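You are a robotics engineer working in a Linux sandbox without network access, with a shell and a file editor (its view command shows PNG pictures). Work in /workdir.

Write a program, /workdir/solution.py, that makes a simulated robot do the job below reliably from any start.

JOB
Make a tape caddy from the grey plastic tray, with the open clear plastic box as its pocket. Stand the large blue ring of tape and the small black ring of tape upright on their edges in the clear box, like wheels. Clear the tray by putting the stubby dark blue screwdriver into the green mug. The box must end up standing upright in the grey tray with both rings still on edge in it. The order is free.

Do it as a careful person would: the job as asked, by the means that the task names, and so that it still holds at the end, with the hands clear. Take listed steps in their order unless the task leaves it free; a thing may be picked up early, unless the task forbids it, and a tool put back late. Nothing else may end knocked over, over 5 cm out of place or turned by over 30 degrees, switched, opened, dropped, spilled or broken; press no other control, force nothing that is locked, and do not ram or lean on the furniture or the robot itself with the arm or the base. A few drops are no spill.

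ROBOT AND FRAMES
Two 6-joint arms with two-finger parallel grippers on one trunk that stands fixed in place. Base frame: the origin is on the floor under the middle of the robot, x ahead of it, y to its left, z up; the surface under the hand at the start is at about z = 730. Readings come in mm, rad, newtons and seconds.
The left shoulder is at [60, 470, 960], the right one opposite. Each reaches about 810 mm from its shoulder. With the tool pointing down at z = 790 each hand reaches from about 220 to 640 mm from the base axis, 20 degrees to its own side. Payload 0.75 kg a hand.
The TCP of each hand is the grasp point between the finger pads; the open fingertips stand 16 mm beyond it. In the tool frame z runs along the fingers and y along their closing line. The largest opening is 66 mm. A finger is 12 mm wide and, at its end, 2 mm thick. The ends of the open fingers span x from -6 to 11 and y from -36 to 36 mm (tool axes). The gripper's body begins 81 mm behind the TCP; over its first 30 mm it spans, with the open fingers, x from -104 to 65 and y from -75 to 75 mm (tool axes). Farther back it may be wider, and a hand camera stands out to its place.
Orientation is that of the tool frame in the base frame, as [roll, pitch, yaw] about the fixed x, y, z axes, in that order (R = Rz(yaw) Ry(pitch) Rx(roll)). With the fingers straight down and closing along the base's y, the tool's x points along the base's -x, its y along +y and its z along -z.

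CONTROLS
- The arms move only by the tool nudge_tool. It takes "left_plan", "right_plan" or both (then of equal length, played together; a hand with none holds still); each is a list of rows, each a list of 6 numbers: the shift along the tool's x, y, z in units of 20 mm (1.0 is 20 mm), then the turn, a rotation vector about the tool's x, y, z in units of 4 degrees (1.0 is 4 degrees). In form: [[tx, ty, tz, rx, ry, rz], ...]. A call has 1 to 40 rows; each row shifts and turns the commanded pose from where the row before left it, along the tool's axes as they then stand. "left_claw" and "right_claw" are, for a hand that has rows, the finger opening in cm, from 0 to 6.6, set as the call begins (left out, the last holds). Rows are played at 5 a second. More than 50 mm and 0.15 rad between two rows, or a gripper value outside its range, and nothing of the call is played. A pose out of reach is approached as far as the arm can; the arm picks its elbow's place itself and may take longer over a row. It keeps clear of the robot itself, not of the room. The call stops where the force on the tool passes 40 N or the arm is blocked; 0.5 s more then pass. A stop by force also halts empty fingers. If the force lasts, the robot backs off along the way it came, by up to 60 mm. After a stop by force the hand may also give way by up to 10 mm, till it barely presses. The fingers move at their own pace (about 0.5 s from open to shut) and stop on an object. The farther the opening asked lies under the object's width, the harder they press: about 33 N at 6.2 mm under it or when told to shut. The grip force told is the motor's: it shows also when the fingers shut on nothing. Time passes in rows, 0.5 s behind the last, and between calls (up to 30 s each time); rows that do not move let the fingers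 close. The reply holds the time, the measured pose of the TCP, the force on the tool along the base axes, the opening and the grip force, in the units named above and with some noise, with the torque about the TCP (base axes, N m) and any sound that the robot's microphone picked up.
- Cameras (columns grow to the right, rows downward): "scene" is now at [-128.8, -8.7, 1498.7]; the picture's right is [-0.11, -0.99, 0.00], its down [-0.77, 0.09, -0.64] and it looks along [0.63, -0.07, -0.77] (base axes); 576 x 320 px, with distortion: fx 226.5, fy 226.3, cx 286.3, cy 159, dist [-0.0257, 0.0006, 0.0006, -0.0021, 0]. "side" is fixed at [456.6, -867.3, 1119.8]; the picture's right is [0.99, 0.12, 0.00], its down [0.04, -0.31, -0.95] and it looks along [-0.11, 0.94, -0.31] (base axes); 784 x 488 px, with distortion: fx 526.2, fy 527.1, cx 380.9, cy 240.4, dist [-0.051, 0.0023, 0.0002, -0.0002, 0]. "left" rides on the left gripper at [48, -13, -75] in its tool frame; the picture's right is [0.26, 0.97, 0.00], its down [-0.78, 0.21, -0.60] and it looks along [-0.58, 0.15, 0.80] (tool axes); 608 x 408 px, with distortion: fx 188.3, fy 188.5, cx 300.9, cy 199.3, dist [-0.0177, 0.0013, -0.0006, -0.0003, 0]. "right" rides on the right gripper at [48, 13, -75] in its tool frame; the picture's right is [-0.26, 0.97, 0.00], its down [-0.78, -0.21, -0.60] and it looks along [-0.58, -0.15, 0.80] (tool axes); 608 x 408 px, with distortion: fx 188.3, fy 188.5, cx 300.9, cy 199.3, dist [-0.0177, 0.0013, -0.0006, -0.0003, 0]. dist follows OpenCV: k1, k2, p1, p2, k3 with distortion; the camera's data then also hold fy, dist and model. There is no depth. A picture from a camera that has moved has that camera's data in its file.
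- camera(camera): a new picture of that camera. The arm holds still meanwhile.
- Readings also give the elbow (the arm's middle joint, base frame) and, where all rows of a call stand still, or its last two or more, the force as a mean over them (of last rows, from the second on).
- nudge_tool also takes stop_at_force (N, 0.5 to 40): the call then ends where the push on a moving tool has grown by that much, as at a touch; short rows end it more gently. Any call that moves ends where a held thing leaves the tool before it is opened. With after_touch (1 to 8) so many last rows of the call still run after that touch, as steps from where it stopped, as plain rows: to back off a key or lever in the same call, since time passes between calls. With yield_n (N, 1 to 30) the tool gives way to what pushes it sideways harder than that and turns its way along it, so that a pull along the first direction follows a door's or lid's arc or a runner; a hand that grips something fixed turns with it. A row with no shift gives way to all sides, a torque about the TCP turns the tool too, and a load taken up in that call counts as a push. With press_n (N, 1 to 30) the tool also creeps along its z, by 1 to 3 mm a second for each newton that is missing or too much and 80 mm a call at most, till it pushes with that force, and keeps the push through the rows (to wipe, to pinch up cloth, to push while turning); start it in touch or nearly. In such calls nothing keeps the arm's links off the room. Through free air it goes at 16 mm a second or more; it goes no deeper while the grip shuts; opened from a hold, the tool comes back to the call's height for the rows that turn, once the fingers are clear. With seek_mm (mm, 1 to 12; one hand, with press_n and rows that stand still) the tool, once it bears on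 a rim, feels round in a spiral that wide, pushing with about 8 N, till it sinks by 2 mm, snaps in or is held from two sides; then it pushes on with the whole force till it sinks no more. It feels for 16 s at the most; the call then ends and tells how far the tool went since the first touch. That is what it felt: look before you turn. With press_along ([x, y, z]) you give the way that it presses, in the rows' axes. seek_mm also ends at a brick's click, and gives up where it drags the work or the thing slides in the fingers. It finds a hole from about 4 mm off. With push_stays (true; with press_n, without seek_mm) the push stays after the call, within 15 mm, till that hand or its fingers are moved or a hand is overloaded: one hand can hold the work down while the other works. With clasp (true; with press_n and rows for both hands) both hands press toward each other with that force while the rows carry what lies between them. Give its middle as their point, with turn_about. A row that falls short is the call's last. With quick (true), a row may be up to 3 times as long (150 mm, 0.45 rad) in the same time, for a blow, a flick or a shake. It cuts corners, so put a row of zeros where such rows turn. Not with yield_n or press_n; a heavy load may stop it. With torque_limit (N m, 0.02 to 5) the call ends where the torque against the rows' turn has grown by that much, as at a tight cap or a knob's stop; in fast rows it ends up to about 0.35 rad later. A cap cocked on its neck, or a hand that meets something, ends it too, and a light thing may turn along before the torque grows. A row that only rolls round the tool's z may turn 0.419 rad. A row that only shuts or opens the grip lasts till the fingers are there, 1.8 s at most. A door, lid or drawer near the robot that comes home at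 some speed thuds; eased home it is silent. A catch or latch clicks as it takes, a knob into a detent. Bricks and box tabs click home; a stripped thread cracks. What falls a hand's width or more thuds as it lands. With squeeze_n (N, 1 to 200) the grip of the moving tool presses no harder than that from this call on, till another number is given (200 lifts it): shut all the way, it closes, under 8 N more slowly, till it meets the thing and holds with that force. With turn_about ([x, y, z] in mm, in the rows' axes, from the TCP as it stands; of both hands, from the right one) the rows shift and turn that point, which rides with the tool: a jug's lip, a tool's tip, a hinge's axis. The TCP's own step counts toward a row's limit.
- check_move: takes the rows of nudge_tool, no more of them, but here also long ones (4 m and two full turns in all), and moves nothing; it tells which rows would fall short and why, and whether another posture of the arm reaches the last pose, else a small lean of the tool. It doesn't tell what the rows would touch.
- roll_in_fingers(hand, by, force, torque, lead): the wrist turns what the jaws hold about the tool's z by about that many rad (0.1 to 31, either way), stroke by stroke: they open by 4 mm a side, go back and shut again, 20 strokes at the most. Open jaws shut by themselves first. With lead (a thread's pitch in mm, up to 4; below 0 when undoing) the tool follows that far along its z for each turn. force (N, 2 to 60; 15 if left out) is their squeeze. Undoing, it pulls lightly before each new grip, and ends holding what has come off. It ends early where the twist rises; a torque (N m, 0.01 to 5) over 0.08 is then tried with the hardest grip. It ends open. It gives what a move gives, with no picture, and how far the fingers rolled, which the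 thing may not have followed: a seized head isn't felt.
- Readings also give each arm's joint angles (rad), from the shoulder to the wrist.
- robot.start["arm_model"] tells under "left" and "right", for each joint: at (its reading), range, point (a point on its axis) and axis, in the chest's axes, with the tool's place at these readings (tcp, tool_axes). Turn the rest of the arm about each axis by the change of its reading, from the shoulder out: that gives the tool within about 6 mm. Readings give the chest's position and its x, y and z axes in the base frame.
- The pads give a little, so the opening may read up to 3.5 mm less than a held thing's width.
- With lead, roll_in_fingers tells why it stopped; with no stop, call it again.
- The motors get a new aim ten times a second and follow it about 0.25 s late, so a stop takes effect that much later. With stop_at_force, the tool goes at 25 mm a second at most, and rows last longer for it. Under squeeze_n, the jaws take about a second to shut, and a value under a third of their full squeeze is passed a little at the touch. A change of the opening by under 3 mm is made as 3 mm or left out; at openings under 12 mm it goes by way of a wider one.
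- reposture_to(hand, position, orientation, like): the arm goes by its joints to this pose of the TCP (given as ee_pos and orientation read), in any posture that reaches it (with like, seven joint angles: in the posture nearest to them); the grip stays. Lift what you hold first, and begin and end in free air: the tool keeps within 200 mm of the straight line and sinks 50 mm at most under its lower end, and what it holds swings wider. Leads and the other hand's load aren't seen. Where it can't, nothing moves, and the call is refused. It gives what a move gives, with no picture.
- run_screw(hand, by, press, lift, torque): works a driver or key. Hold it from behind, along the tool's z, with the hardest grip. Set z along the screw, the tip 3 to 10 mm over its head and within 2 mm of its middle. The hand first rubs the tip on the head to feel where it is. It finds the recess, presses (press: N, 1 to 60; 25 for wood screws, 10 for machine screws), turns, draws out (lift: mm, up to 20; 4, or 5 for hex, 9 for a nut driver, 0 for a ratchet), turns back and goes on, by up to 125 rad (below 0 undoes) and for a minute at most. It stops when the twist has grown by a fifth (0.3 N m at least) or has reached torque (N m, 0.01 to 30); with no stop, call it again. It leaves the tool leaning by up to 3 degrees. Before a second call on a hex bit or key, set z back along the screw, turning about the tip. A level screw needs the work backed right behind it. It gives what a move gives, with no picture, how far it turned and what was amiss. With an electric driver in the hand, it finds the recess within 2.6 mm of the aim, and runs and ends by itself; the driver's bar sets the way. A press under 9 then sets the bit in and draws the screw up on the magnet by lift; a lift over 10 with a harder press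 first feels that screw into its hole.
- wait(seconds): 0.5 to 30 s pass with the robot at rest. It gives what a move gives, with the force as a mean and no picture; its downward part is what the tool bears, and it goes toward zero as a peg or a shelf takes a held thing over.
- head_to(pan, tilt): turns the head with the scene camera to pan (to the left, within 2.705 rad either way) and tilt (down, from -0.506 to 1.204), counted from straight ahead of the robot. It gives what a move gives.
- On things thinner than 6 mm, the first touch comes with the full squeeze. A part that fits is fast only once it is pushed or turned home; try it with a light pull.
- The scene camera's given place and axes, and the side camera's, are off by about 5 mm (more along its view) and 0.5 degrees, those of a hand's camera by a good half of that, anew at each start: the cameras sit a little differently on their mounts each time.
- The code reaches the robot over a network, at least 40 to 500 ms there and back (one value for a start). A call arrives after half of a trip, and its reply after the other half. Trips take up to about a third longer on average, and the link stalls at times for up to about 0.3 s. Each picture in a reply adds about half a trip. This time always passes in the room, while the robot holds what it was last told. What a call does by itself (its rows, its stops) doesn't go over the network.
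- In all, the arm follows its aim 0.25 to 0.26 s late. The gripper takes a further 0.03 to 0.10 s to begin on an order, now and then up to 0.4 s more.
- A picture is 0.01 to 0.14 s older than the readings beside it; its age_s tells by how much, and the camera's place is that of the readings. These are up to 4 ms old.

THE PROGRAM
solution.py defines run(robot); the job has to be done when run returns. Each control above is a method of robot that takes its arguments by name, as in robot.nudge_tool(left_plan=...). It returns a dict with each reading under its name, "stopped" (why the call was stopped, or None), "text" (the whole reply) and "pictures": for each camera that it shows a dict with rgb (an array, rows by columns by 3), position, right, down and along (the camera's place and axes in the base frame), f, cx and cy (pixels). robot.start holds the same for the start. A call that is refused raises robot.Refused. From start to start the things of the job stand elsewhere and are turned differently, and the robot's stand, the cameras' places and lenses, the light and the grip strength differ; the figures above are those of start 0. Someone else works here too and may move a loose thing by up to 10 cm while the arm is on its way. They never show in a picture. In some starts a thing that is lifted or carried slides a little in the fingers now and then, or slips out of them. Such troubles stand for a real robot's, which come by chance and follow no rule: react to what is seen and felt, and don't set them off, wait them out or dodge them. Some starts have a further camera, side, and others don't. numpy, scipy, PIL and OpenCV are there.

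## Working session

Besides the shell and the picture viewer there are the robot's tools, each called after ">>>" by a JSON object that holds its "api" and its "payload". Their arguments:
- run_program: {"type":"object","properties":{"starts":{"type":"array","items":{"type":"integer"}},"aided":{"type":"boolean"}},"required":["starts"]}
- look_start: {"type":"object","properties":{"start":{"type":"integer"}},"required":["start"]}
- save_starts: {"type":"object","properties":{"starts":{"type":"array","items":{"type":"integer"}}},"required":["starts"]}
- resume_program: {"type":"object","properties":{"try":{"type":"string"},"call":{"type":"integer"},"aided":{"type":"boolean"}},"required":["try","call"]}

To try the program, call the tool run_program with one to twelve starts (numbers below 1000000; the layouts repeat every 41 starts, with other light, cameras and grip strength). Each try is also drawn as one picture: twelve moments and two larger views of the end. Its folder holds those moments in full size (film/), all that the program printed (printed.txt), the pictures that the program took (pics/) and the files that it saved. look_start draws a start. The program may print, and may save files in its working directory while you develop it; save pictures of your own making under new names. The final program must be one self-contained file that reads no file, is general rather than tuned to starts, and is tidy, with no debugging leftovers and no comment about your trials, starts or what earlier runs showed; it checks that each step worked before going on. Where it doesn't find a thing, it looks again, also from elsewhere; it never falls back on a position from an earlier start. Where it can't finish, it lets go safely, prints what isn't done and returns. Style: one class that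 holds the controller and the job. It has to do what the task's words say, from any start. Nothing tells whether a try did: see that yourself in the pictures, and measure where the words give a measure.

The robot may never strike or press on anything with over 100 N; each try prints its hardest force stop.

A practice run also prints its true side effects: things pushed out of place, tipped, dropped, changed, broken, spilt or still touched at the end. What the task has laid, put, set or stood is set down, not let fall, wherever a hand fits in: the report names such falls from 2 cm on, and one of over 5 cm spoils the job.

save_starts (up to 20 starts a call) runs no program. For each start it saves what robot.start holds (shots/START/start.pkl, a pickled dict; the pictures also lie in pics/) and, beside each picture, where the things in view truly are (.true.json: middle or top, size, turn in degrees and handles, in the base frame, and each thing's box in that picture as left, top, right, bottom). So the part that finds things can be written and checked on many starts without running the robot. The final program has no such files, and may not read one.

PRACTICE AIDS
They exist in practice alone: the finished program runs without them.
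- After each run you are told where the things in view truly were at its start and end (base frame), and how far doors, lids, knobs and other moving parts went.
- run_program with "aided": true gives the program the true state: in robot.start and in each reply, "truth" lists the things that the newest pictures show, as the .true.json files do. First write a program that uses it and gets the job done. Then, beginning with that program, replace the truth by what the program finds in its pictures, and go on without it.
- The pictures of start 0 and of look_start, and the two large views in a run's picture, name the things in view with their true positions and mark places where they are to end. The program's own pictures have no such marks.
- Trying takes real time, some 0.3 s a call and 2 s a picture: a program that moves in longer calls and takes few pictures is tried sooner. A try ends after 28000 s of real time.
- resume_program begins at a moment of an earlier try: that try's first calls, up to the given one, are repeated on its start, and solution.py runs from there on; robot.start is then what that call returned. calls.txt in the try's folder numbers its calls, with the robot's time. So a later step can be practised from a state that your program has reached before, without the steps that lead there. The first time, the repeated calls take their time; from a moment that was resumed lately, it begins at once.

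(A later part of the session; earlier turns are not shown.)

```bash
cd /workdir/dev; wc -l core.py; sed -n 1,330p core.py
```

```text
1192 core.py
"""Make a tape caddy: screwdriver into the mug, box into the tray, both rings on edge in the box.

Lengths are in mm. Poses are 4 x 4 matrices, small motions are six numbers (turn in rad, shift).
"""
from types import SimpleNamespace as Record

import cv2
import numpy as np
from numpy.linalg import inv, norm
from scipy.spatial.transform import Rotation

TABLE = 730.0
DEGREE = np.pi / 180
UPPER_ARM, FOREARM, HAND = 305.9, 300.0, 199.8
JOINT_LOW = np.array([-2.9, -1.0, 0.42, -2.9, 0.3, -2.95])
JOINT_HIGH = np.array([2.9, 1.36, 2.7, 2.9, 2.1, 2.95])
BLUE, DARK, GREEN, FAINT, HAZE = range(5)
PAD = np.array([3.0, 0, 8])
CELL, MAP_CORNER, MAP_SHAPE = 5, np.array([0, -900]), (200, 360)
MARGINS = (0, 5, 10, 15, 20, 30)
LEVER = np.array([100, 100, 100, 1, 1, 1])
WORKSPACE = (500, -160), (310, 580)
NO_MATCH = Record(quality=0, seen=0, score=0)
STRONGEST = np.array([np.inf, np.inf, np.inf, 10, 14])
ALWAYS, NEVER = np.array([0, 0, 0, 1.0]), np.array([0, 0, 0, -1.0])


def rigid(rotation, position):
    pose = np.zeros(np.shape(position)[:-1] + (4, 4))
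    pose[..., :3, :3], pose[..., :3, 3], pose[..., 3, 3] = rotation, position, 1
    return pose


def frame(x=0, y=0, z=0, yaw=0, pitch=0, roll=0):
    """The pose with this place and these angles (degrees); arrays give an array of poses."""
    values = np.stack(np.broadcast_arrays(x, y, z, yaw, pitch, roll), -1).astype(float)
    turn = Rotation.from_euler("ZYX", values[..., 3:].reshape(-1, 3), degrees=True)
    return rigid(turn.as_matrix().reshape(values.shape[:-1] + (3, 3)), values[..., :3])


def frames(**choices):
    """The poses for all combinations of the given choices."""
    grids = np.meshgrid(*choices.values(), indexing="ij")
    return frame(**{name: grid.ravel() for name, grid in zip(choices, grids)})


def twist(motion):
    return rigid(Rotation.from_rotvec(motion[..., :3]).as_matrix(), motion[..., 3:])


def untwist(pose):
    return np.concatenate([Rotation.from_matrix(pose[..., :3, :3]).as_rotvec(), pose[..., :3, 3]], -1)


def adjoint(pose):
    """Carries a small motion from the pose's own axes into its parent's."""
    turn = pose[:3, :3]
    return np.block([[turn, 0 * turn], [np.cross(pose[:3, 3], turn.T).T, turn]])


def apply(pose, points):
    return points @ np.swapaxes(pose[..., :3, :3], -1, -2) + pose[..., None, :3, 3]


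def apart(pose, others):
    """How much poses differ, with a turn counted as the shift that it causes at a hand's length."""
    return norm(untwist(inv(pose) @ others) * LEVER, axis=-1)


def variances(turn, shift):
    return np.diag(np.r_[np.ones(3) * turn * DEGREE, np.ones(3) * shift] ** 2)


def outline(half, radius, step=7.0):
    """Centres of curvature and headings of the normals around a rounded rectangle."""
    corners = np.array(half) * [[1, 1], [-1, 1], [-1, -1], [1, -1], [1, 1]]
    count = max(4, round(radius * np.pi / 2 / step))
    rows = []
    for k in range(4):
        rows += [(*corners[k], (k + (i + 0.5) / count) * np.pi / 2, np.pi / 4 / count) for i in range(count)]
        run = corners[k + 1] - corners[k]
        pieces = int(norm(run) / step)
        rows += [(*(corners[k] + run * (i + 0.5) / pieces), (k + 1) * np.pi / 2, 0) for i in range(pieces)]
    rows = np.array(rows)
    return rows[:, :2], rows[:, 2], rows[:, 3]


def around(heading, radial, axial):
    return np.c_[radial * np.cos(heading), radial * np.sin(heading), axial + 0 * heading]


def edge_rows(points, tangents, left, right, channel, sign):
    """Edge samples. One is seen where just one of the faces beside it looks at the camera."""
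    planes = [np.tile(face, (len(points), 1)) if np.ndim(face) == 1
              else np.c_[face, -np.sum(face * points, 1)] for face in (left, right)]
    return np.c_[points, tangents, planes[0], planes[1], np.tile([channel, sign, np.inf], (len(points), 1))]


def nearby(rows):
    """Marks edge samples as fine detail that shows only from close by."""
    return np.c_[rows[:, :-1], np.full(len(rows), 330)]


def loop(radius, height, channel, sign, half=(0, 0), angles=(None, 90), step=7.0):
    """A closed line with a contrast across it, seen from between two angles off the shape's axis."""
    centres, heading, _ = outline(half, radius, step)
    points = np.c_[centres, 0 * heading] + around(heading, radius, height)
    right, left = (NEVER if angle is None else around(heading, -np.cos(angle * DEGREE), np.sin(angle * DEGREE))
                   for angle in angles)
    return edge_rows(points, around(heading + np.pi / 2, 1, 0), left, right, channel, sign)


def shell(profile, channel, half=(0, 0), step=7.0):
    """The possible silhouette of a body whose profile (radius, height) is swept round an outline."""
    profile = np.array(profile, float)
    centres, heading, facet = outline(half, profile[:, 0].max(), step)
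    base = np.c_[centres, 0 * heading]
    runs = np.diff(profile, axis=0)
    normals = np.r_[[[0, -1]], runs[:, ::-1] * [1, -1], [[0, 1]]]
    rows = [edge_rows(base + around(heading, *corner), around(heading + np.pi / 2, 1, 0),
                      around(heading, *normals[i + 1]), around(heading, *normals[i]), channel, 1)
            for i, corner in enumerate(profile)]
    for corner, run, normal in zip(profile, runs, normals[1:]):
        pieces = max(1, round(norm(run) / step))
        for i in range(pieces):
            points = base + around(heading, *(corner + run * (i + 0.5) / pieces))
            rows.append(edge_rows(points, around(heading, *run), around(heading - facet, *normal),
                                  around(heading + facet, *normal), channel, 1)[facet > 0])
    return np.vstack(rows)


def hold(rest, pads, opening, release, widths, cost=0, backs=True, entry=None):
    """A way of gripping, given by poses of the pads over the spot that the thing rests on."""
    return Record(grips=inv(rest) @ pads.reshape(-1, 4, 4) @ frame(*-PAD), opening=opening, release=release,
                  widths=widths, cost=cost, backs=backs, entry=frame() if entry is None else entry)


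def make_ring(name, radius, core, width, channel, tint):
    small, flat, upright = core < 30, frame(z=width / 2), frame(z=radius, pitch=90)
    heading = outline((0, 0), core, radius / 7)[1]
    holes = np.vstack([edge_rows(around(heading, core, side * width / 2), around(heading + np.pi / 2, 1, 0),
                                 np.array([0, 0, side, -width / 2 - 70]), NEVER, channel, -side) for side in (1, -1)])
    edges = [shell([(radius, -width / 2), (radius, width / 2)], channel, step=radius / 7),
             nearby(holes) if small else holes]
    walls = frames(y=(radius + core - 3) / 2 * np.array([-1, 1]), z=[14], pitch=[148, 154, 180, 206, 212])
    holds = [hold(upright, frame(z=2 * radius - (11 if small else 20), yaw=90, pitch=180), 66,
                  width + (9 if small else 20), (width - 5, width + 3), backs=False),
             hold(flat, walls, *((28, 26) if small else (42, 40)), (radius - core - 4, radius - core + 9),
                  cost=3 * small)]
    if small:
        holds.append(hold(flat, frames(z=[13], pitch=[210, 214]), 66, 66, (2 * radius - 6, 2 * radius + 2),
                          backs=False, entry=frame(pitch=-212) @ frame(x=28) @ frame(pitch=212)))
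    return Record(name=name, edges=np.vstack(edges), radius=radius, width=width, tint=(channel, tint), sure=0.7,
                  rough=0.5, rests=[(flat, 0), (upright, 180)], holds=holds,
                  symmetry=frames(yaw=np.arange(0, 360, 12), roll=[0, 180]))


def make_driver():
    profile, rest = [(9, -5), (13.5, -2), (13, 6), (16.5, 18), (18, 31), (16, 41), (9, 47)], frame(z=16.5, pitch=90)
    grip, collar = shell(profile, DARK, step=5), shell(profile, BLUE, step=5)
    edges = [grip[grip[:, 2] > 6.5], collar[collar[:, 2] < 5.5], shell([(2.8, -47.5), (2.8, -33)], DARK, step=4),
             nearby(loop(13, 6.5, BLUE, -1, angles=(None, 170), step=5))]
    handle = frames(x=[26], z=[15], yaw=[0, 180], pitch=[138, 144, 152, 165, 180, 195, 208, 218])
    shaft = frame(x=-26, z=16, yaw=[0, 0, 0, 180, 180, 180], pitch=[145, 150, 155, 205, 210, 215])
    return Record(name="screwdriver", edges=np.vstack(edges), radius=48, tint=(BLUE, 1.5), sure=0.62, rough=1.5,
                  rests=[(rest, 360)], symmetry=frames(yaw=[0, -10, 10]),
                  holds=[hold(rest, handle, 54, 54, (24, 40)),
                         hold(rest, shaft, 36, 16, (1.5, 10), cost=np.repeat([1, 2], 3), backs=False)])


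def make_box():
    edges = [loop(24.6, 59, HAZE, 1, (57, 21), (-89, 15)), nearby(loop(22.3, 59, FAINT, -1, (57, 21), (-89, 22))),
             loop(22.8, 60, FAINT, -1, (57, 21), (22, 89)), nearby(loop(19.2, 56.5, FAINT, 1, (57, 21), (-75, 8))),
             loop(14, 9, FAINT, -1, (54, 18), (-45, 18)), loop(17.5, 3, HAZE, 1, (54, 18), (8, 89))]
    walls = frames(x=[-25, 0, 25], y=[-38], z=[45], roll=[10])[:, None] @ frames(
        yaw=[0, 180], pitch=[154, 172, 188, 198, 206, 214])
    cost = np.repeat([0.4, 0, 0.4], 12) + np.tile([2, 0.3, 0, 0, 0, 0], 6)
    return Record(name="box", edges=np.vstack(edges), radius=88, tint=(FAINT, -99), sure=0.56, rough=1.0,
                  rests=[(frame(), 180)], symmetry=frames(yaw=[0, 180]), inside=(75, 40), height=61,
                  holds=[hold(frame(), walls, 36, 24, (1.5, 12), cost)])


def job_things():
    """The things' edges and colours, grips, and ways of resting, each with the turn after which it repeats."""
    wall = shell([(36.5, 2), (40, 92)], DARK)
    rims = [loop(38.9, 94, DARK, -1, angles=(-10, 89)), loop(36.2, 93.6, DARK, 1, angles=(-60, 60))]
    tray = Record(name="tray", edges=shell([(11, 0), (14, 32)], DARK, (86, 61), 10), tint=(DARK, -0.6), sure=0.65,
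                  rough=1.0, rests=[(frame(), 180)], inside=(97, 72), height=32)
    mug = Record(name="mug", edges=np.vstack([wall[wall[:, 2] < 90], *rims]), tint=(GREEN, 3), sure=0.56,
                 rough=1.0, rests=[(frame(), 0)], inside=35, height=95)
    return [tray, make_ring("blue ring", 55.8, 41.6, 25, BLUE, 2.5), make_ring("black ring", 31, 20.7, 19, DARK, 4),
            mug, make_driver(), make_box()]


def finger_lines(width):
    """Per finger, the ends of its tip edge, inner edge and outer edge as the hand camera sees them."""
    ends = np.array([[15.22, 0.27, 18.06], [5.77, -0.14, 14.86], [4.12, -1.48, 28.93],
                     [-26.14, 6.61, -56.56], [19.58, 22.93, -35.64], [4.91, -4.19, 32.92]])
    return [((ends + [0, width / 2, 0]) * [1, side, 1]).reshape(3, 2, 3) for side in (-1, 1)]


def finger_edges(width):
    rows = []
    for side, lines in zip((-1, 1), finger_lines(width)):
        for (a, b), span in zip(lines, ((0.3, 0.7, 3), (0.08, 0.8, 10), (0.25, 0.93, 10))):
            points = a + np.linspace(*span)[:, None] * (b - a)
            rows.append(edge_rows(points, np.tile((b - a) * side, (len(points), 1)), ALWAYS, NEVER, DARK, 1))
    return np.vstack(rows)


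def finger_points(width):
    sections = np.array([[-80, -26, 24, 7, 30], [-57, -26, 24, 6.6, 30], [-35, -19, 20, 4.5, 23], [16, -4, 10, 0, 2.5]])
    rows = [[np.interp(z, sections[:, 0], column) for column in sections.T] for z in range(-80, 17, 12)]
    return np.array([[x, side * (width / 2 + y), z] for z, *spans in rows
                     for x in spans[:2] for y in spans[2:] for side in (-1, 1)])


def hand_points(side):
    """Points on the gripper's body: rail, camera, camera bracket and wrist."""
    blocks = [frames(x=[-28, 4, 36], y=np.linspace(-75, 75, 9), z=[-81, -111]),
              frames(x=[36, 50, 64], y=side * 13 + np.array([-14, 0, 14]), z=[-64, -90]),
              frames(x=[-106, -86, -66], y=[-24, 0, 24], z=[-95, -130]),
              frames(yaw=np.arange(0, 360, 45), z=np.arange(-240, -120, 28)) @ frame(x=36)]
    return np.vstack([block[:, :3, 3] for block in blocks])


class Failed(Exception):
    """A step did not work out; the job goes on from what is seen next."""


class Caddy:
    def __init__(self, robot):
        self.robot = robot
        self.reading = robot.start
        self.things = job_things()
        self.tray, self.blue, self.black, self.mug, self.driver, self.box = self.things
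        for thing in self.things:
            thing.pose, thing.mark, thing.carried, thing.checked, thing.tried = None, None, False, False, []
            thing.body = np.unique(thing.edges[:, :3].round(), axis=0)
        self.mug.body = np.vstack([self.mug.body, loop(68, 75, DARK, 1)[:, :3]])
        self.driver.holder, self.box.holder = self.mug, self.tray
        self.black.holder = self.blue.holder = self.box
        self.clutter = np.zeros(MAP_SHAPE, np.float32)
        self.errors, self.prior, self.covariance = np.zeros(0), np.zeros((0, 0)), np.zeros((0, 0))
        self.sightings, self.views, self.whites = [], [], {}
        self.scene_slots = self.add_unknowns(variances(0.5, 5))
        self.right, self.left = self.hands = [self.make_hand(name) for name in ("right", "left")]

    # ---------------------------------------------------------------- arms

    def make_hand(self, name):
        start = self.robot.start
        hand = Record(name=name, held=None, hold=None, grip=None, bias=np.zeros((2, 6)), aligned=False,
                      body=hand_points(1 if name == "right" else -1),
                      shoulder=np.array(start["arm_model"][name]["point"][1]) + start["chest position"])
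        spread = np.r_[np.array([0.8, 0.6, 0.6, 2.5, 1.8, 2.8]) * DEGREE, 4, 4, 4, [0.2 * DEGREE] * 3, 3, 2.5, 3.5]
        hand.slots = self.add_unknowns(np.diag(spread ** 2))
        hand.command = self.read_pose(hand)
        hand.mount = inv(hand.command) @ self.told_pose(start["pictures"][name])
        return hand

    def read_pose(self, hand):
        turn = Rotation.from_euler("xyz", self.reading[hand.name + "_orientation"])
        return rigid(turn.as_matrix(), np.array(self.reading[hand.name + "_ee_pos"]))

    def width(self, hand):
        return self.reading[hand.name + "_width"]

    @staticmethod
    def forward(hand, joints):
        """The tool pose that the robot reads at these joint angles."""
        q = np.moveaxis(joints, -1, 0) / DEGREE
        return (frame(*hand.shoulder, yaw=q[0], pitch=q[1]) @ frame(z=UPPER_ARM, pitch=q[2])
                @ frame(z=FOREARM, yaw=q[3], pitch=q[4]) @ frame(z=HAND, yaw=q[5]))

    @staticmethod
    def inverse(hand, pose):
        """Joint angles for tool poses as read, with the elbow up; out of reach the arm is straight."""
        wrist = pose[..., :3, 3] - HAND * pose[..., :3, 2] - hand.shoulder
        heading = np.arctan2(wrist[..., 1], wrist[..., 0])
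        bend = np.arccos(np.clip((np.sum(wrist ** 2, -1) - UPPER_ARM ** 2 - FOREARM ** 2)
                                 / (2 * UPPER_ARM * FOREARM), -1, 1))
        lean = (np.arctan2(norm(wrist[..., :2], axis=-1), wrist[..., 2])
                - np.arctan2(FOREARM * np.sin(bend), UPPER_ARM + FOREARM * np.cos(bend)))
        rest = np.swapaxes(frame(yaw=heading / DEGREE, pitch=(lean + bend) / DEGREE), -1, -2) @ pose
        return np.stack([heading, lean, bend, np.arctan2(rest[..., 1, 2], rest[..., 0, 2]),
                         np.arccos(np.clip(rest[..., 2, 2], -1, 1)),
                         np.arctan2(rest[..., 2, 1], -rest[..., 2, 0])], -1)

    def true_pose(self, hand, joints, errors=None):
        errors = self.errors[hand.slots] if errors is None else errors
        return rigid(np.eye(3), errors[..., 6:9]) @ self.forward(hand, joints + errors[..., :6])

    def joints_for(self, hand, pose):
        errors = self.errors[hand.slots]
        return self.inverse(hand, frame(*-errors[6:9]) @ pose) - errors[:6]

    def joints(self, hand):
        return self.inverse(hand, self.read_pose(hand))

    def tool(self, hand):
        return self.true_pose(hand, self.joints(hand))

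    # ---------------------------------------------------------------- calibration

    def add_unknowns(self, covariance):
        """Makes room for more errors to be estimated, and returns their places."""
        old, new = len(self.errors), len(covariance)
        self.errors = np.r_[self.errors, np.zeros(new)]
        self.prior, self.covariance = np.pad(self.prior, (0, new)), np.pad(self.covariance, (0, new))
        self.prior[old:, old:], self.covariance[old:, old:] = inv(covariance), covariance
        return np.arange(old, old + new)

    def locate(self, view):
        """Sets the view's camera pose, how it changes with each error, and how uncertain it is."""
        view.slots = view.hand.slots if view.hand else self.scene_slots
        trials = self.errors[view.slots] + 1e-5 * np.eye(len(view.slots) + 1, len(view.slots), -1)
        base = self.true_pose(view.hand, view.joints, trials) @ view.hand.mount if view.hand else view.told
        poses = base @ twist(trials[:, -6:])
        view.pose, view.slopes = poses[0], untwist(inv(poses[0]) @ poses[1:]).T / 1e-5
        view.doubt = view.slopes @ self.covariance[np.ix_(view.slots, view.slots)] @ view.slopes.T

    def note(self, view, thing, match, trusted):
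        """Keeps a sighting of a resting thing; if a trusted one shows it moved, it becomes a new landmark."""
        lever = adjoint(inv(match.pose) @ view.pose)
        wobble = lever @ variances(0.15, 0.8) @ lever.T + variances(0.3, 0.4)
        information = match.information * 0.3 * match.quality ** 4
        weight = np.linalg.solve(np.eye(6) + information @ wobble, information)
        for fresh in (thing.mark is None, True):
            if fresh and not trusted:
```

```bash
cd /workdir/dev; sed -n 330,720p core.py
```

```text
            if fresh and not trusted:
                return
            if fresh:
                thing.mark = Record(pose=match.rest, slots=self.add_unknowns(self.freedom(match.rest, 100, 60)))
            slots = np.r_[view.slots, thing.mark.slots]
            slopes = np.c_[-lever @ view.slopes, np.eye(6)]
            miss = match.pull - untwist(inv(match.pose) @ thing.mark.pose @ twist(self.errors[thing.mark.slots]))
            doubt = slopes @ self.covariance[np.ix_(slots, slots)] @ slopes.T
            if fresh or miss @ np.linalg.solve(np.eye(6) + weight @ doubt, weight @ miss) < 40:
                break
        self.sightings.append((slots, slopes, miss + slopes @ self.errors[slots], weight))
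        self.calibrate()
        self.locate(view)

    def calibrate(self):
        """Fits the arms' and cameras' errors and the things' places to all sightings so far."""
        for turn in range(4):
            normal, pull = self.prior.copy(), np.zeros(len(self.errors))
            for slots, slopes, goal, weight in self.sightings:
                miss = goal - slopes @ self.errors[slots]
                weighted = slopes.T @ weight / (1 + (turn > 0) * miss @ weight @ miss / 20)
                normal[np.ix_(slots, slots)] += weighted @ slopes
                pull[slots] += weighted @ goal
            self.covariance = inv(normal)
            self.errors = self.covariance @ pull
        for thing in self.things:
            if thing.mark:
                thing.pose = thing.mark.pose @ twist(self.errors[thing.mark.slots])

    def calibrate_fingers(self, view):
        """Ties a hand's camera to its fingers, as they show against the table."""
        self.locate(view)
        tool = self.true_pose(view.hand, view.joints)
        match = self.fit(Record(**{**vars(view), "hidden": view.hidden * 0}), finger_edges(view.width), 0, tool,
                         variances(0.3, 4), (14, 10, 6, 3, 3, 2))
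        if match.quality > 0.5:
            slots, slopes = view.slots[-6:], -adjoint(inv(match.pose) @ view.pose)
            goal = match.pull - untwist(inv(match.pose) @ tool) + slopes @ self.errors[slots]
            weight = np.linalg.solve(np.eye(6) + match.information @ variances(0.1, 0.4), match.information)
            self.sightings.append((slots, slopes, goal, weight))
        return match.quality > 0.5

    # ---------------------------------------------------------------- pictures

    @staticmethod
    def told_pose(picture):
        axes = Rotation.from_matrix(np.array([picture["right"], picture["down"], picture["along"]]).T)
        return rigid(axes.as_matrix(), np.array(picture["position"]))

    def take(self, hand=None):
        name = hand.name if hand else "scene"
        return self.make_view(self.robot.camera(camera=name)["pictures"][name], hand)

    def make_view(self, picture, hand):
        """A picture without distortion, as contrast channels, with the fingers marked as hiding."""
        lens = np.array([[picture["f"], 0, picture["cx"]], [0, picture.get("fy", picture["f"]), picture["cy"]],
                         [0, 0, 1]])
        rgb = cv2.undistort(picture["rgb"].astype(np.float32), lens, np.array(picture.get("dist", [0.0] * 5)))
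        view = Record(hand=hand, lens=lens, told=self.told_pose(picture), hidden=np.ones(rgb.shape[:2], np.uint8))
        view.hidden[3:-3, 3:-3] = 0
        if hand:
            view.joints, view.width = self.inverse(hand, view.told @ inv(hand.mount)), self.width(hand)
        self.locate(view)
        if hand:
            self.hide_fingers(view)
        view.covered = view.hidden
        rgb = cv2.GaussianBlur(rgb, (0, 0), 0.7)
        colour = rgb / self.table_white(view, rgb)
        red, green, blue = np.moveaxis(colour, -1, 0)
        light = colour.mean(2)
        view.channels = np.dstack([(blue - red) / (light + 0.35) / 0.075, -np.log(red + 0.25) / 0.08,
                                   (green - (red + blue) / 2) / (light + 0.15) / 0.05, -np.log(light + 0.05) / 0.008,
                                   -np.log(np.abs(light - 0.8) + 0.2) / 0.024])
        view.bare = (light > 0.68) & (np.ptp(colour, axis=2) < 0.16)
        return view

    def hide_fingers(self, view):
        mask = np.zeros_like(view.hidden)
        for tip, inner, outer in finger_lines(view.width):
            ends = np.array([outer[0], outer[0] + 0.8 * (outer[1] - outer[0]), tip[0], tip[1],
                             inner[0] + 0.2 * (inner[1] - inner[0]), inner[1]])
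            corners = self.pixels(view, apply(self.true_pose(view.hand, view.joints), ends))[0]
            corners[[0, -1]] += 20 * (corners[[0, -1]] - corners[[1, -2]])
            cv2.fillConvexPoly(mask, cv2.convexHull(corners.round().astype(np.int32)), 1)
        view.hidden |= cv2.dilate(mask, np.ones((11, 11), np.uint8))

    def table_white(self, view, rgb):
        """The table's colour in this camera, from its first picture."""
        name = view.hand.name if view.hand else "scene"
        if name not in self.whites:
            spots = frames(x=np.arange(300, 650, 10), y=np.arange(-450, 300, 10), z=TABLE)[:, :3, 3]
            place, shown = self.pixels(view, spots)
            colours = rgb[place[shown, 1].astype(int), place[shown, 0].astype(int)]
            self.whites[name] = np.median(colours[colours.sum(1) >= np.median(colours.sum(1))], 0)
        return self.whites[name]

    @staticmethod
    def pixels(view, points):
        """Where points lie in a picture, and whether they are in its open part."""
        local = (points - view.pose[:3, 3]) @ (view.pose[:3, :3] @ view.lens.T)
        place = local[..., :2] / np.maximum(local[..., 2:], 1)
        cell = np.clip(place + 0.5, 0, np.array(view.hidden.shape[::-1]) - 1).astype(int)
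        return place, (local[..., 2] > 20) & (view.hidden[cell[..., 1], cell[..., 0]] == 0)

    def trace(self, view, edges, poses):
        """The edge samples that show at each of these poses, with their outward normals in the picture."""
        eyes = inv(poses) @ view.pose[:, 3]
        sides = (eyes @ edges[:, 6:10].T > 0).astype(np.int8) - (eyes @ edges[:, 10:14].T > 0)
        which, sample = np.nonzero(sides * (norm(eyes, axis=1, keepdims=True) < edges[:, 16]))
        points = apply(poses, edges[:, :3])[which, sample]
        tangents = (edges[:, 3:6] @ np.swapaxes(poses[:, :3, :3], 1, 2))[which, sample]
        planes = np.cross(points - view.pose[:3, 3], tangents) * sides[which, sample, None]
        normals = planes @ view.pose[:3, :2]
        size = norm(normals, axis=1, keepdims=True) + 1e-9
        place, shown = self.pixels(view, points)
        return Record(which=which, points=points, place=place, shown=shown, normals=normals / size,
                      planes=planes / size, channel=edges[sample, 14].astype(int), sign=edges[sample, 15])

    @staticmethod
    def slopes_across(view, line, reach):
        """The contrast across each edge sample, in half-pixel steps along its normal."""
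        steps = np.arange(-reach - 1.5, reach + 1.51, 0.5)
        spots = (line.place[:, None] + steps[:, None] * line.normals[:, None]).astype(np.float32)
        along = np.float32(line.normals[:, None, ::-1] * [1, -1] * (2 if view.hand else 0.7))
        values = sum(cv2.remap(view.channels, spots + side * along, None, cv2.INTER_LINEAR) for side in (-1, 0, 1))
        values = values[np.arange(len(spots)), :, line.channel] / 3
        hidden = cv2.remap(view.hidden, spots, None, cv2.INTER_NEAREST, borderValue=1)[:, 2:-2]
        return (values[:, :-4] - values[:, 4:]) / 2 * line.sign[:, None] * (hidden == 0)

    def find_edges(self, view, line, reach):
        """How far along each normal the likeliest edge lies, and how strong it is."""
        slope, steps = self.slopes_across(view, line, reach), np.arange(-reach, reach + 0.1, 0.5)
        before, peak, after = slope[:, :-2], slope[:, 1:-1], slope[:, 2:]
        strength = np.maximum(peak, 0) * (peak >= before) * (peak > after) * (before * after != 0)
        strength *= peak < STRONGEST[line.channel, None]
        best = np.arange(len(slope)), np.argmax(strength / (strength + 1.5) * (1 - 0.5 * (steps / reach) ** 2), 1)
        bend = np.minimum(before[best] - 2 * peak[best] + after[best], -1e-6)
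        offset = steps[best[1]] + np.clip((before[best] - after[best]) / bend / 4, -0.5, 0.5)
        return offset, strength[best]

    def fit(self, view, edges, rough, start, doubt, reaches=(7, 5, 3, 3)):
        """Lays a shape on the picture's edges, moving it no more than its doubt makes likely."""
        pose, prior = start, inv(doubt)
        for reach in reaches:
            line = self.trace(view, edges, pose[None])
            if line.shown.sum() < 12:
                return NO_MATCH
            depth = (line.points - view.pose[:3, 3]) @ view.pose[:3, 2]
            planes = line.planes @ pose[:3, :3] * (view.lens[0, 0] / np.maximum(depth, 20))[:, None]
            leeway = np.hypot(1, rough * norm(planes, axis=1))
            offset, strength = self.find_edges(view, line, reach + round(np.median(leeway[line.shown]) - 1))
            slopes = np.c_[np.cross(apply(inv(pose), line.points), planes), planes]
            shaded = (line.points[:, 2] < TABLE + 6) & (line.channel < FAINT)
            worth = line.shown * np.where(shaded, 0.1, 1)
            trust = worth * np.clip(strength - 0.25, 0, 1) * min(1, 60 / worth.sum())
            strayed, step = untwist(inv(start) @ pose), np.zeros(6)
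            for turn in range(6):
                scale = np.maximum(0.8 * leeway, reach * 0.6 ** turn)
                weight = trust / leeway ** 2 / (1 + ((offset - slopes @ step) / scale) ** 2) ** 2
                information, pull = slopes.T * weight @ slopes / 0.6, slopes.T @ (weight * offset) / 0.6
                step = np.linalg.solve(information + prior, pull - prior @ strayed)
            pose = pose @ twist(step)
        agree = (np.abs(offset - slopes @ step) < leeway * np.where(shaded, 2.2, 1.1)) * np.clip(2 * strength - 0.5, 0, 1)
        line.place += (slopes @ step)[:, None] * line.normals
        contrast = self.slopes_across(view, line, 0)[:, 1]
        signed = np.clip(contrast / 0.8, -1, 1) * (contrast < STRONGEST[line.channel])
        quality, seen = (signed + agree) @ worth / worth.sum() / 2, line.shown.mean()
        strayed = untwist(inv(start) @ pose)
        return Record(pose=pose, quality=quality, seen=seen, information=information,
                      score=quality * seen ** 0.3 - strayed @ prior @ strayed / 200,
                      pull=np.linalg.solve(information + prior / 100, pull - information @ step))

    def vote(self, view, edges, poses, step):
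        """How well the picture's edges back each pose, give or take a step."""
        distance = np.median(norm(poses[:, :3, 3] - view.pose[:3, 3], axis=1))
        slack = int(np.clip(round(0.7 * step * view.lens[0, 0] / distance), 1, 6))
        maps = np.zeros((5, 16) + view.hidden.shape, np.uint8)
        for channel in np.unique(edges[:, 14]).astype(int):
            smooth = cv2.GaussianBlur(view.channels[..., channel], (0, 0), 0.3 * slack)
            across, down = (cv2.Sobel(smooth, cv2.CV_32F, *order) / -8 for order in ((1, 0), (0, 1)))
            size = np.hypot(across, down) + 1e-6
            peak = cv2.dilate(size, np.ones((3, 3), np.uint8))
            crest = (size >= 0.8 * peak) & (peak < STRONGEST[channel])
            strength = (np.clip(1.3 * size - 0.3, 0, 1) * 255 * crest).astype(np.uint8)
            for k, angle in enumerate(np.arange(16) * np.pi / 8):
                facing = across * np.cos(angle) + down * np.sin(angle) > 0.93 * size
                maps[channel, k] = cv2.dilate(strength * facing, np.ones((2 * slack + 1,) * 2, np.uint8))
        scores = []
        for part in np.array_split(poses, 1 + len(poses) * len(edges) // 600000):
            line = self.trace(view, edges, part)
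            outward, cell = (line.normals * line.sign[:, None])[line.shown], (line.place[line.shown] + 0.5).astype(int)
            sector = np.round(np.arctan2(outward[:, 1], outward[:, 0]) * 8 / np.pi).astype(int) % 16
            backing = maps[line.channel[line.shown], sector, cell[:, 1], cell[:, 0]] / 255 - 0.35
            scores.append(np.bincount(line.which[line.shown], backing, len(part))
                          / np.maximum(np.bincount(line.which, minlength=len(part)), 1))
        return np.concatenate(scores)

    # ---------------------------------------------------------------- finding things

    @staticmethod
    def freedom(pose, shift, turn):
        """The doubt about a resting thing: it may shift and turn on its support, but not leave it."""
        axes = np.kron(np.eye(2), pose[:3, :3])
        return axes.T @ variances(np.array([0.4, 0.4, turn]), np.array([shift, shift, 0.5])) @ axes

    @staticmethod
    def beyond(holder, points):
        """How far points lie outside the opening of the tray, the box or the mug, seen from above."""
        if holder.pose is None:
            return np.full(np.shape(points)[:-1], np.inf)
        local = np.abs((points - holder.pose[:3, 3]) @ holder.pose[:3, :2])
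        return (local - holder.inside).max(-1) if np.ndim(holder.inside) else norm(local, axis=-1) - holder.inside

    def support(self, thing, points):
        """The height of what a thing rests on at these places."""
        holders = [holder for holder in (self.tray, self.box) if holder is not thing and thing is not self.tray]
        return TABLE + sum(4.0 * (self.beyond(holder, points) < 0) for holder in holders)

    def settled(self, thing, pose):
        """The resting pose nearest to this one."""
        rest = max((rest for rest, _ in thing.rests), key=lambda r: -abs(abs(r[2, 2]) - abs(pose[2, 2])))
        axis = pose[:3, 2]
        level = np.array([0, 0, np.sign(axis[2])]) if abs(rest[2, 2]) > 0.5 else axis * [1, 1, 0] / norm(axis[:2])
        turn = Rotation.from_rotvec(np.cross(axis, level) * np.arccos(min(1, axis @ level))
                                    / max(norm(np.cross(axis, level)), 1e-9)).as_matrix()
        return rigid(turn @ pose[:3, :3], np.r_[pose[:2, 3], self.support(thing, pose[:3, 3]) + rest[2, 3]])

    def fit_resting(self, view, thing, pose):
        lever = adjoint(inv(pose) @ view.pose)
        doubt = lever @ (view.doubt + variances(0.2, 1)) @ lever.T + self.freedom(pose, 8, 8)
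        match = self.fit(view, thing.edges, thing.rough, pose, doubt)
        if match.quality:
            match.rest = self.settled(thing, match.pose)
        return match

    def believable(self, view, thing, points):
        """Whether a view is from near enough and, for the clear box, steep enough to tell a thing's place."""
        rays = view.pose[:3, 3] - points - [0, 0, 20]
        lengths = norm(rays, axis=-1)
        return (lengths < 380) & (rays[..., 2] > lengths * (0.75 if thing is self.box else 0.2))

    def search(self, view, thing, centre, span):
        """The best match for a thing resting anyhow within a span about a centre."""
        step = 6 if max(span) < 150 else 8
        spots = frames(x=centre[0] + np.arange(-span[0], span[0] + 1, step),
                       y=centre[1] + np.arange(-span[1], span[1] + 1, step))
        spots[:, 2, 3] = self.support(thing, spots[:, :3, 3])
        middles = spots[:, :3, 3] + [0, 0, 25]
        place = self.pixels(view, middles)[0]
        shown = np.all((place > 0) & (place < view.hidden.shape[::-1]), 1)
        if view.hand:
            shown &= self.believable(view, thing, spots[:, :3, 3])
        plain = (view.channels[..., thing.tint[0]] < thing.tint[1]) | (view.hidden > 0)
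        away = cv2.distanceTransform(plain.astype(np.uint8), cv2.DIST_L2, 3)[tuple(place[shown].astype(int).T[::-1])]
        spots = spots[shown][away * norm(middles[shown] - view.pose[:3, 3], axis=1) / view.lens[0, 0] < 55]
        matches = [NO_MATCH]
        for rest, period in thing.rests if len(spots) else []:
            poses = (spots[:, None] @ frame(yaw=np.arange(-period / 2, period / 2 + 1e-6, 10)) @ rest)
            poses = poses.reshape(-1, 4, 4)
            scores = self.vote(view, thing.edges[::2], poses, step)
            for _ in range(4):
                best = poses[np.argmax(scores)]
                if scores.max() < 0.05:
                    break
                matches.append(self.fit_resting(view, thing, best))
                scores[norm((poses - best)[:, :3] * [40, 40, 40, 1], axis=(1, 2)) < 18] = 0
        return max(matches, key=lambda match: match.score * (match.seen > 0.5))

    def cover(self, view, thing):
        """The part of a picture that a thing may cover."""
        mask, points = np.zeros_like(view.hidden), apply(thing.pose, thing.edges[:, :3])
        points = points[(points - view.pose[:3, 3]) @ view.pose[:3, 2] > 20]
        if len(points):
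            cv2.fillConvexPoly(mask, cv2.convexHull(self.pixels(view, points)[0].astype(np.int32)), 1)
        return cv2.dilate(mask, np.ones((5, 5), np.uint8))

    def hide_others(self, view, thing):
        """Marks the parts of a picture where other things may cover this one."""
        view.hidden, eye = view.covered.copy(), view.pose[:3, 3]
        for other in (self.blue, self.black, self.mug, self.driver):
            if other is thing or other.pose is None or other.carried or thing.pose is None:
                continue
            if other is self.driver and self.in_place(other):
                continue
            if thing is self.box or thing is self.tray or norm(other.pose[:3, 3] - eye) < norm(thing.pose[:3, 3] - eye):
                view.hidden |= self.cover(view, other)

    def recognise(self, view, thing, wanted):
        """A thing's match where it is expected or, if it is wanted or has gone from there, farther off."""
        self.hide_others(view, thing)
        areas = [WORKSPACE] * wanted
        if thing.pose is not None:
            centre, match = thing.pose[:2, 3], self.fit_resting(view, thing, thing.pose)
            gone = (match.seen > 0.7 and match.quality < thing.sure - 0.2
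                    and bool(self.believable(view, thing, thing.pose[:3, 3])))
            if gone or (wanted and match.quality < 0.8):
                match = max(match, self.search(view, thing, centre, (45, 45)), key=lambda match: match.score)
            if match.seen > 0.35 and match.quality > thing.sure - 0.08:
                return match
            thing.checked &= not gone
            areas = [(centre, (130, 130))] * (gone or wanted) + areas
        for centre, span in areas:
            match = self.search(view, thing, centre, span)
            if match.seen > 0.6 and match.quality > thing.sure:
                return match
        return None

    def collar_in_mug(self, view):
        """Whether the screwdriver's blue collar shows in the mug's opening."""
        spots = apply(self.mug.pose, frames(x=np.arange(-33, 34, 2), y=np.arange(-33, 34, 2), z=93)[:, :3, 3])
        place, shown = self.pixels(view, spots[self.beyond(self.mug, spots) < -2])
        return np.sum(view.channels[(*(place[shown] + 0.5).astype(int).T[::-1], BLUE)] > 3) > 0.025 * len(place)

    def observe(self, view, wanted):
        """Follows all things that the view shows, searches it for the wanted ones, and names those seen."""
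        seen = []
        for thing in self.things:
            if thing is self.driver and not thing.carried and self.mug.name in seen and self.collar_in_mug(view):
                thing.pose, thing.mark, thing.checked = self.mug.pose @ frame(z=54, pitch=180), None, True
                seen.append(thing.name)
            elif not (thing.carried or (thing is self.driver and thing.checked and self.in_place(thing))):
                match = self.recognise(view, thing, thing.name in wanted)
                if match:
                    close = bool(self.believable(view, thing, match.rest[:3, 3]))
                    self.note(view, thing, match, close or (thing.name in wanted and not view.hand))
                    thing.checked |= close
                    seen += [thing.name] * close
        view.hidden = view.covered
        return seen

    def look(self, hand=None, *wanted):
        """Takes a picture, learns all it can from it, and tells whether the wanted things were seen."""
        view = self.take(hand)
        if hand and hand.held:
            self.check_grip(view)
        elif hand and not hand.aligned:
            hand.aligned = self.calibrate_fingers(view)
        seen = self.observe(view, [thing.name for thing in wanted])
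        self.views.append(Record(**{**vars(view), "channels": None}))
        return all(thing.name in seen for thing in wanted)

    def check_grip(self, view):
        """Measures how the held thing sits in the fingers."""
        hand, thing = view.hand, view.hand.held
        tool = self.true_pose(hand, view.joints)
        lever = adjoint(hand.grip @ frame(*PAD))
        doubt = lever @ variances(np.array([4, 8, 4]), np.array([5, 1.5, 5])) @ lever.T
        matches = [NO_MATCH]
        for slides in (frames(x=[0]), frames(x=[-7, 0, 7], z=[0, 8], pitch=[-40, -25, -12, 0, 12, 25, 40])):
            if max(match.quality for match in matches) < thing.sure + 0.05:
                matches += [self.fit(view, thing.edges, thing.rough, start, doubt, (16, 10, 6, 4, 3))
                            for start in tool @ frame(*PAD) @ slides @ inv(hand.grip @ frame(*PAD))]
        best = max(matches, key=lambda match: match.score)
        if best.quality > thing.sure - 0.12:
            hand.grip = inv(best.pose) @ tool
        elif view.width < 1:
            raise Failed(f"the {self.unload(hand).name} is no longer in the fingers")
        thing.pose = tool @ inv(hand.grip)
        if thing is not self.box:
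            view.covered = view.covered | self.cover(view, thing)

    def viewpoint(self, hand, point):
        """A clear pose that shows a point from above, beside any load, unlike the hand's latest views."""
        aims = frames(x=[-70], y=[-100, 100], z=[170, 210]) if hand.held else frames(z=[150, 190])
        attitudes = frames(yaw=np.arange(0, 360, 20), pitch=[150, 165, 180, 195, 210, 225])
        poses = (frame(*point) @ attitudes[:, None] @ inv(aims)).reshape(-1, 4, 4)
        joints, rays = self.joints_for(hand, poses), (poses @ hand.mount)[:, :3, 3] - point
        cost = self.strain(hand, poses, 66) + np.minimum(self.strain(hand, frame(z=-45) @ poses, 66), 4)
        cost += 0.15 * np.abs(joints - self.joints(hand)).max(1)
        cost += 12 * np.maximum(0, 0.88 - rays[:, 2] / norm(rays, axis=1))
        if hand.held:
            cost[self.clearance(self.heights(), apply(poses @ inv(hand.grip), hand.held.body[::3])) < 15] = np.inf
        for view in self.views[-8:]:
            if view.hand is hand:
                cost += np.exp(-norm((joints - view.joints) * [2, 1, 1, 2, 2, 0.7], axis=1))
        return Record(hand=hand, pose=poses[np.argmin(cost)], cost=cost.min() + 1.5 * self.parked(hand))

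    def visit(self, thing, point, hands):
        """Looks for a thing at a place, with the hand that gets the better view."""
        best = min((self.viewpoint(hand, point) for hand in hands), key=lambda option: option.cost)
        if not np.isfinite(best.cost):
            return False
        self.make_way(best.hand)
        self.travel(best.hand, best.pose)
        return self.look(best.hand, thing)

    def seek(self, thing):
        """Looks for a thing: where it was, where the head's camera shows it, then all over the table."""
        for from_head in (False, True):
            if from_head:
                self.park(*self.hands)
```

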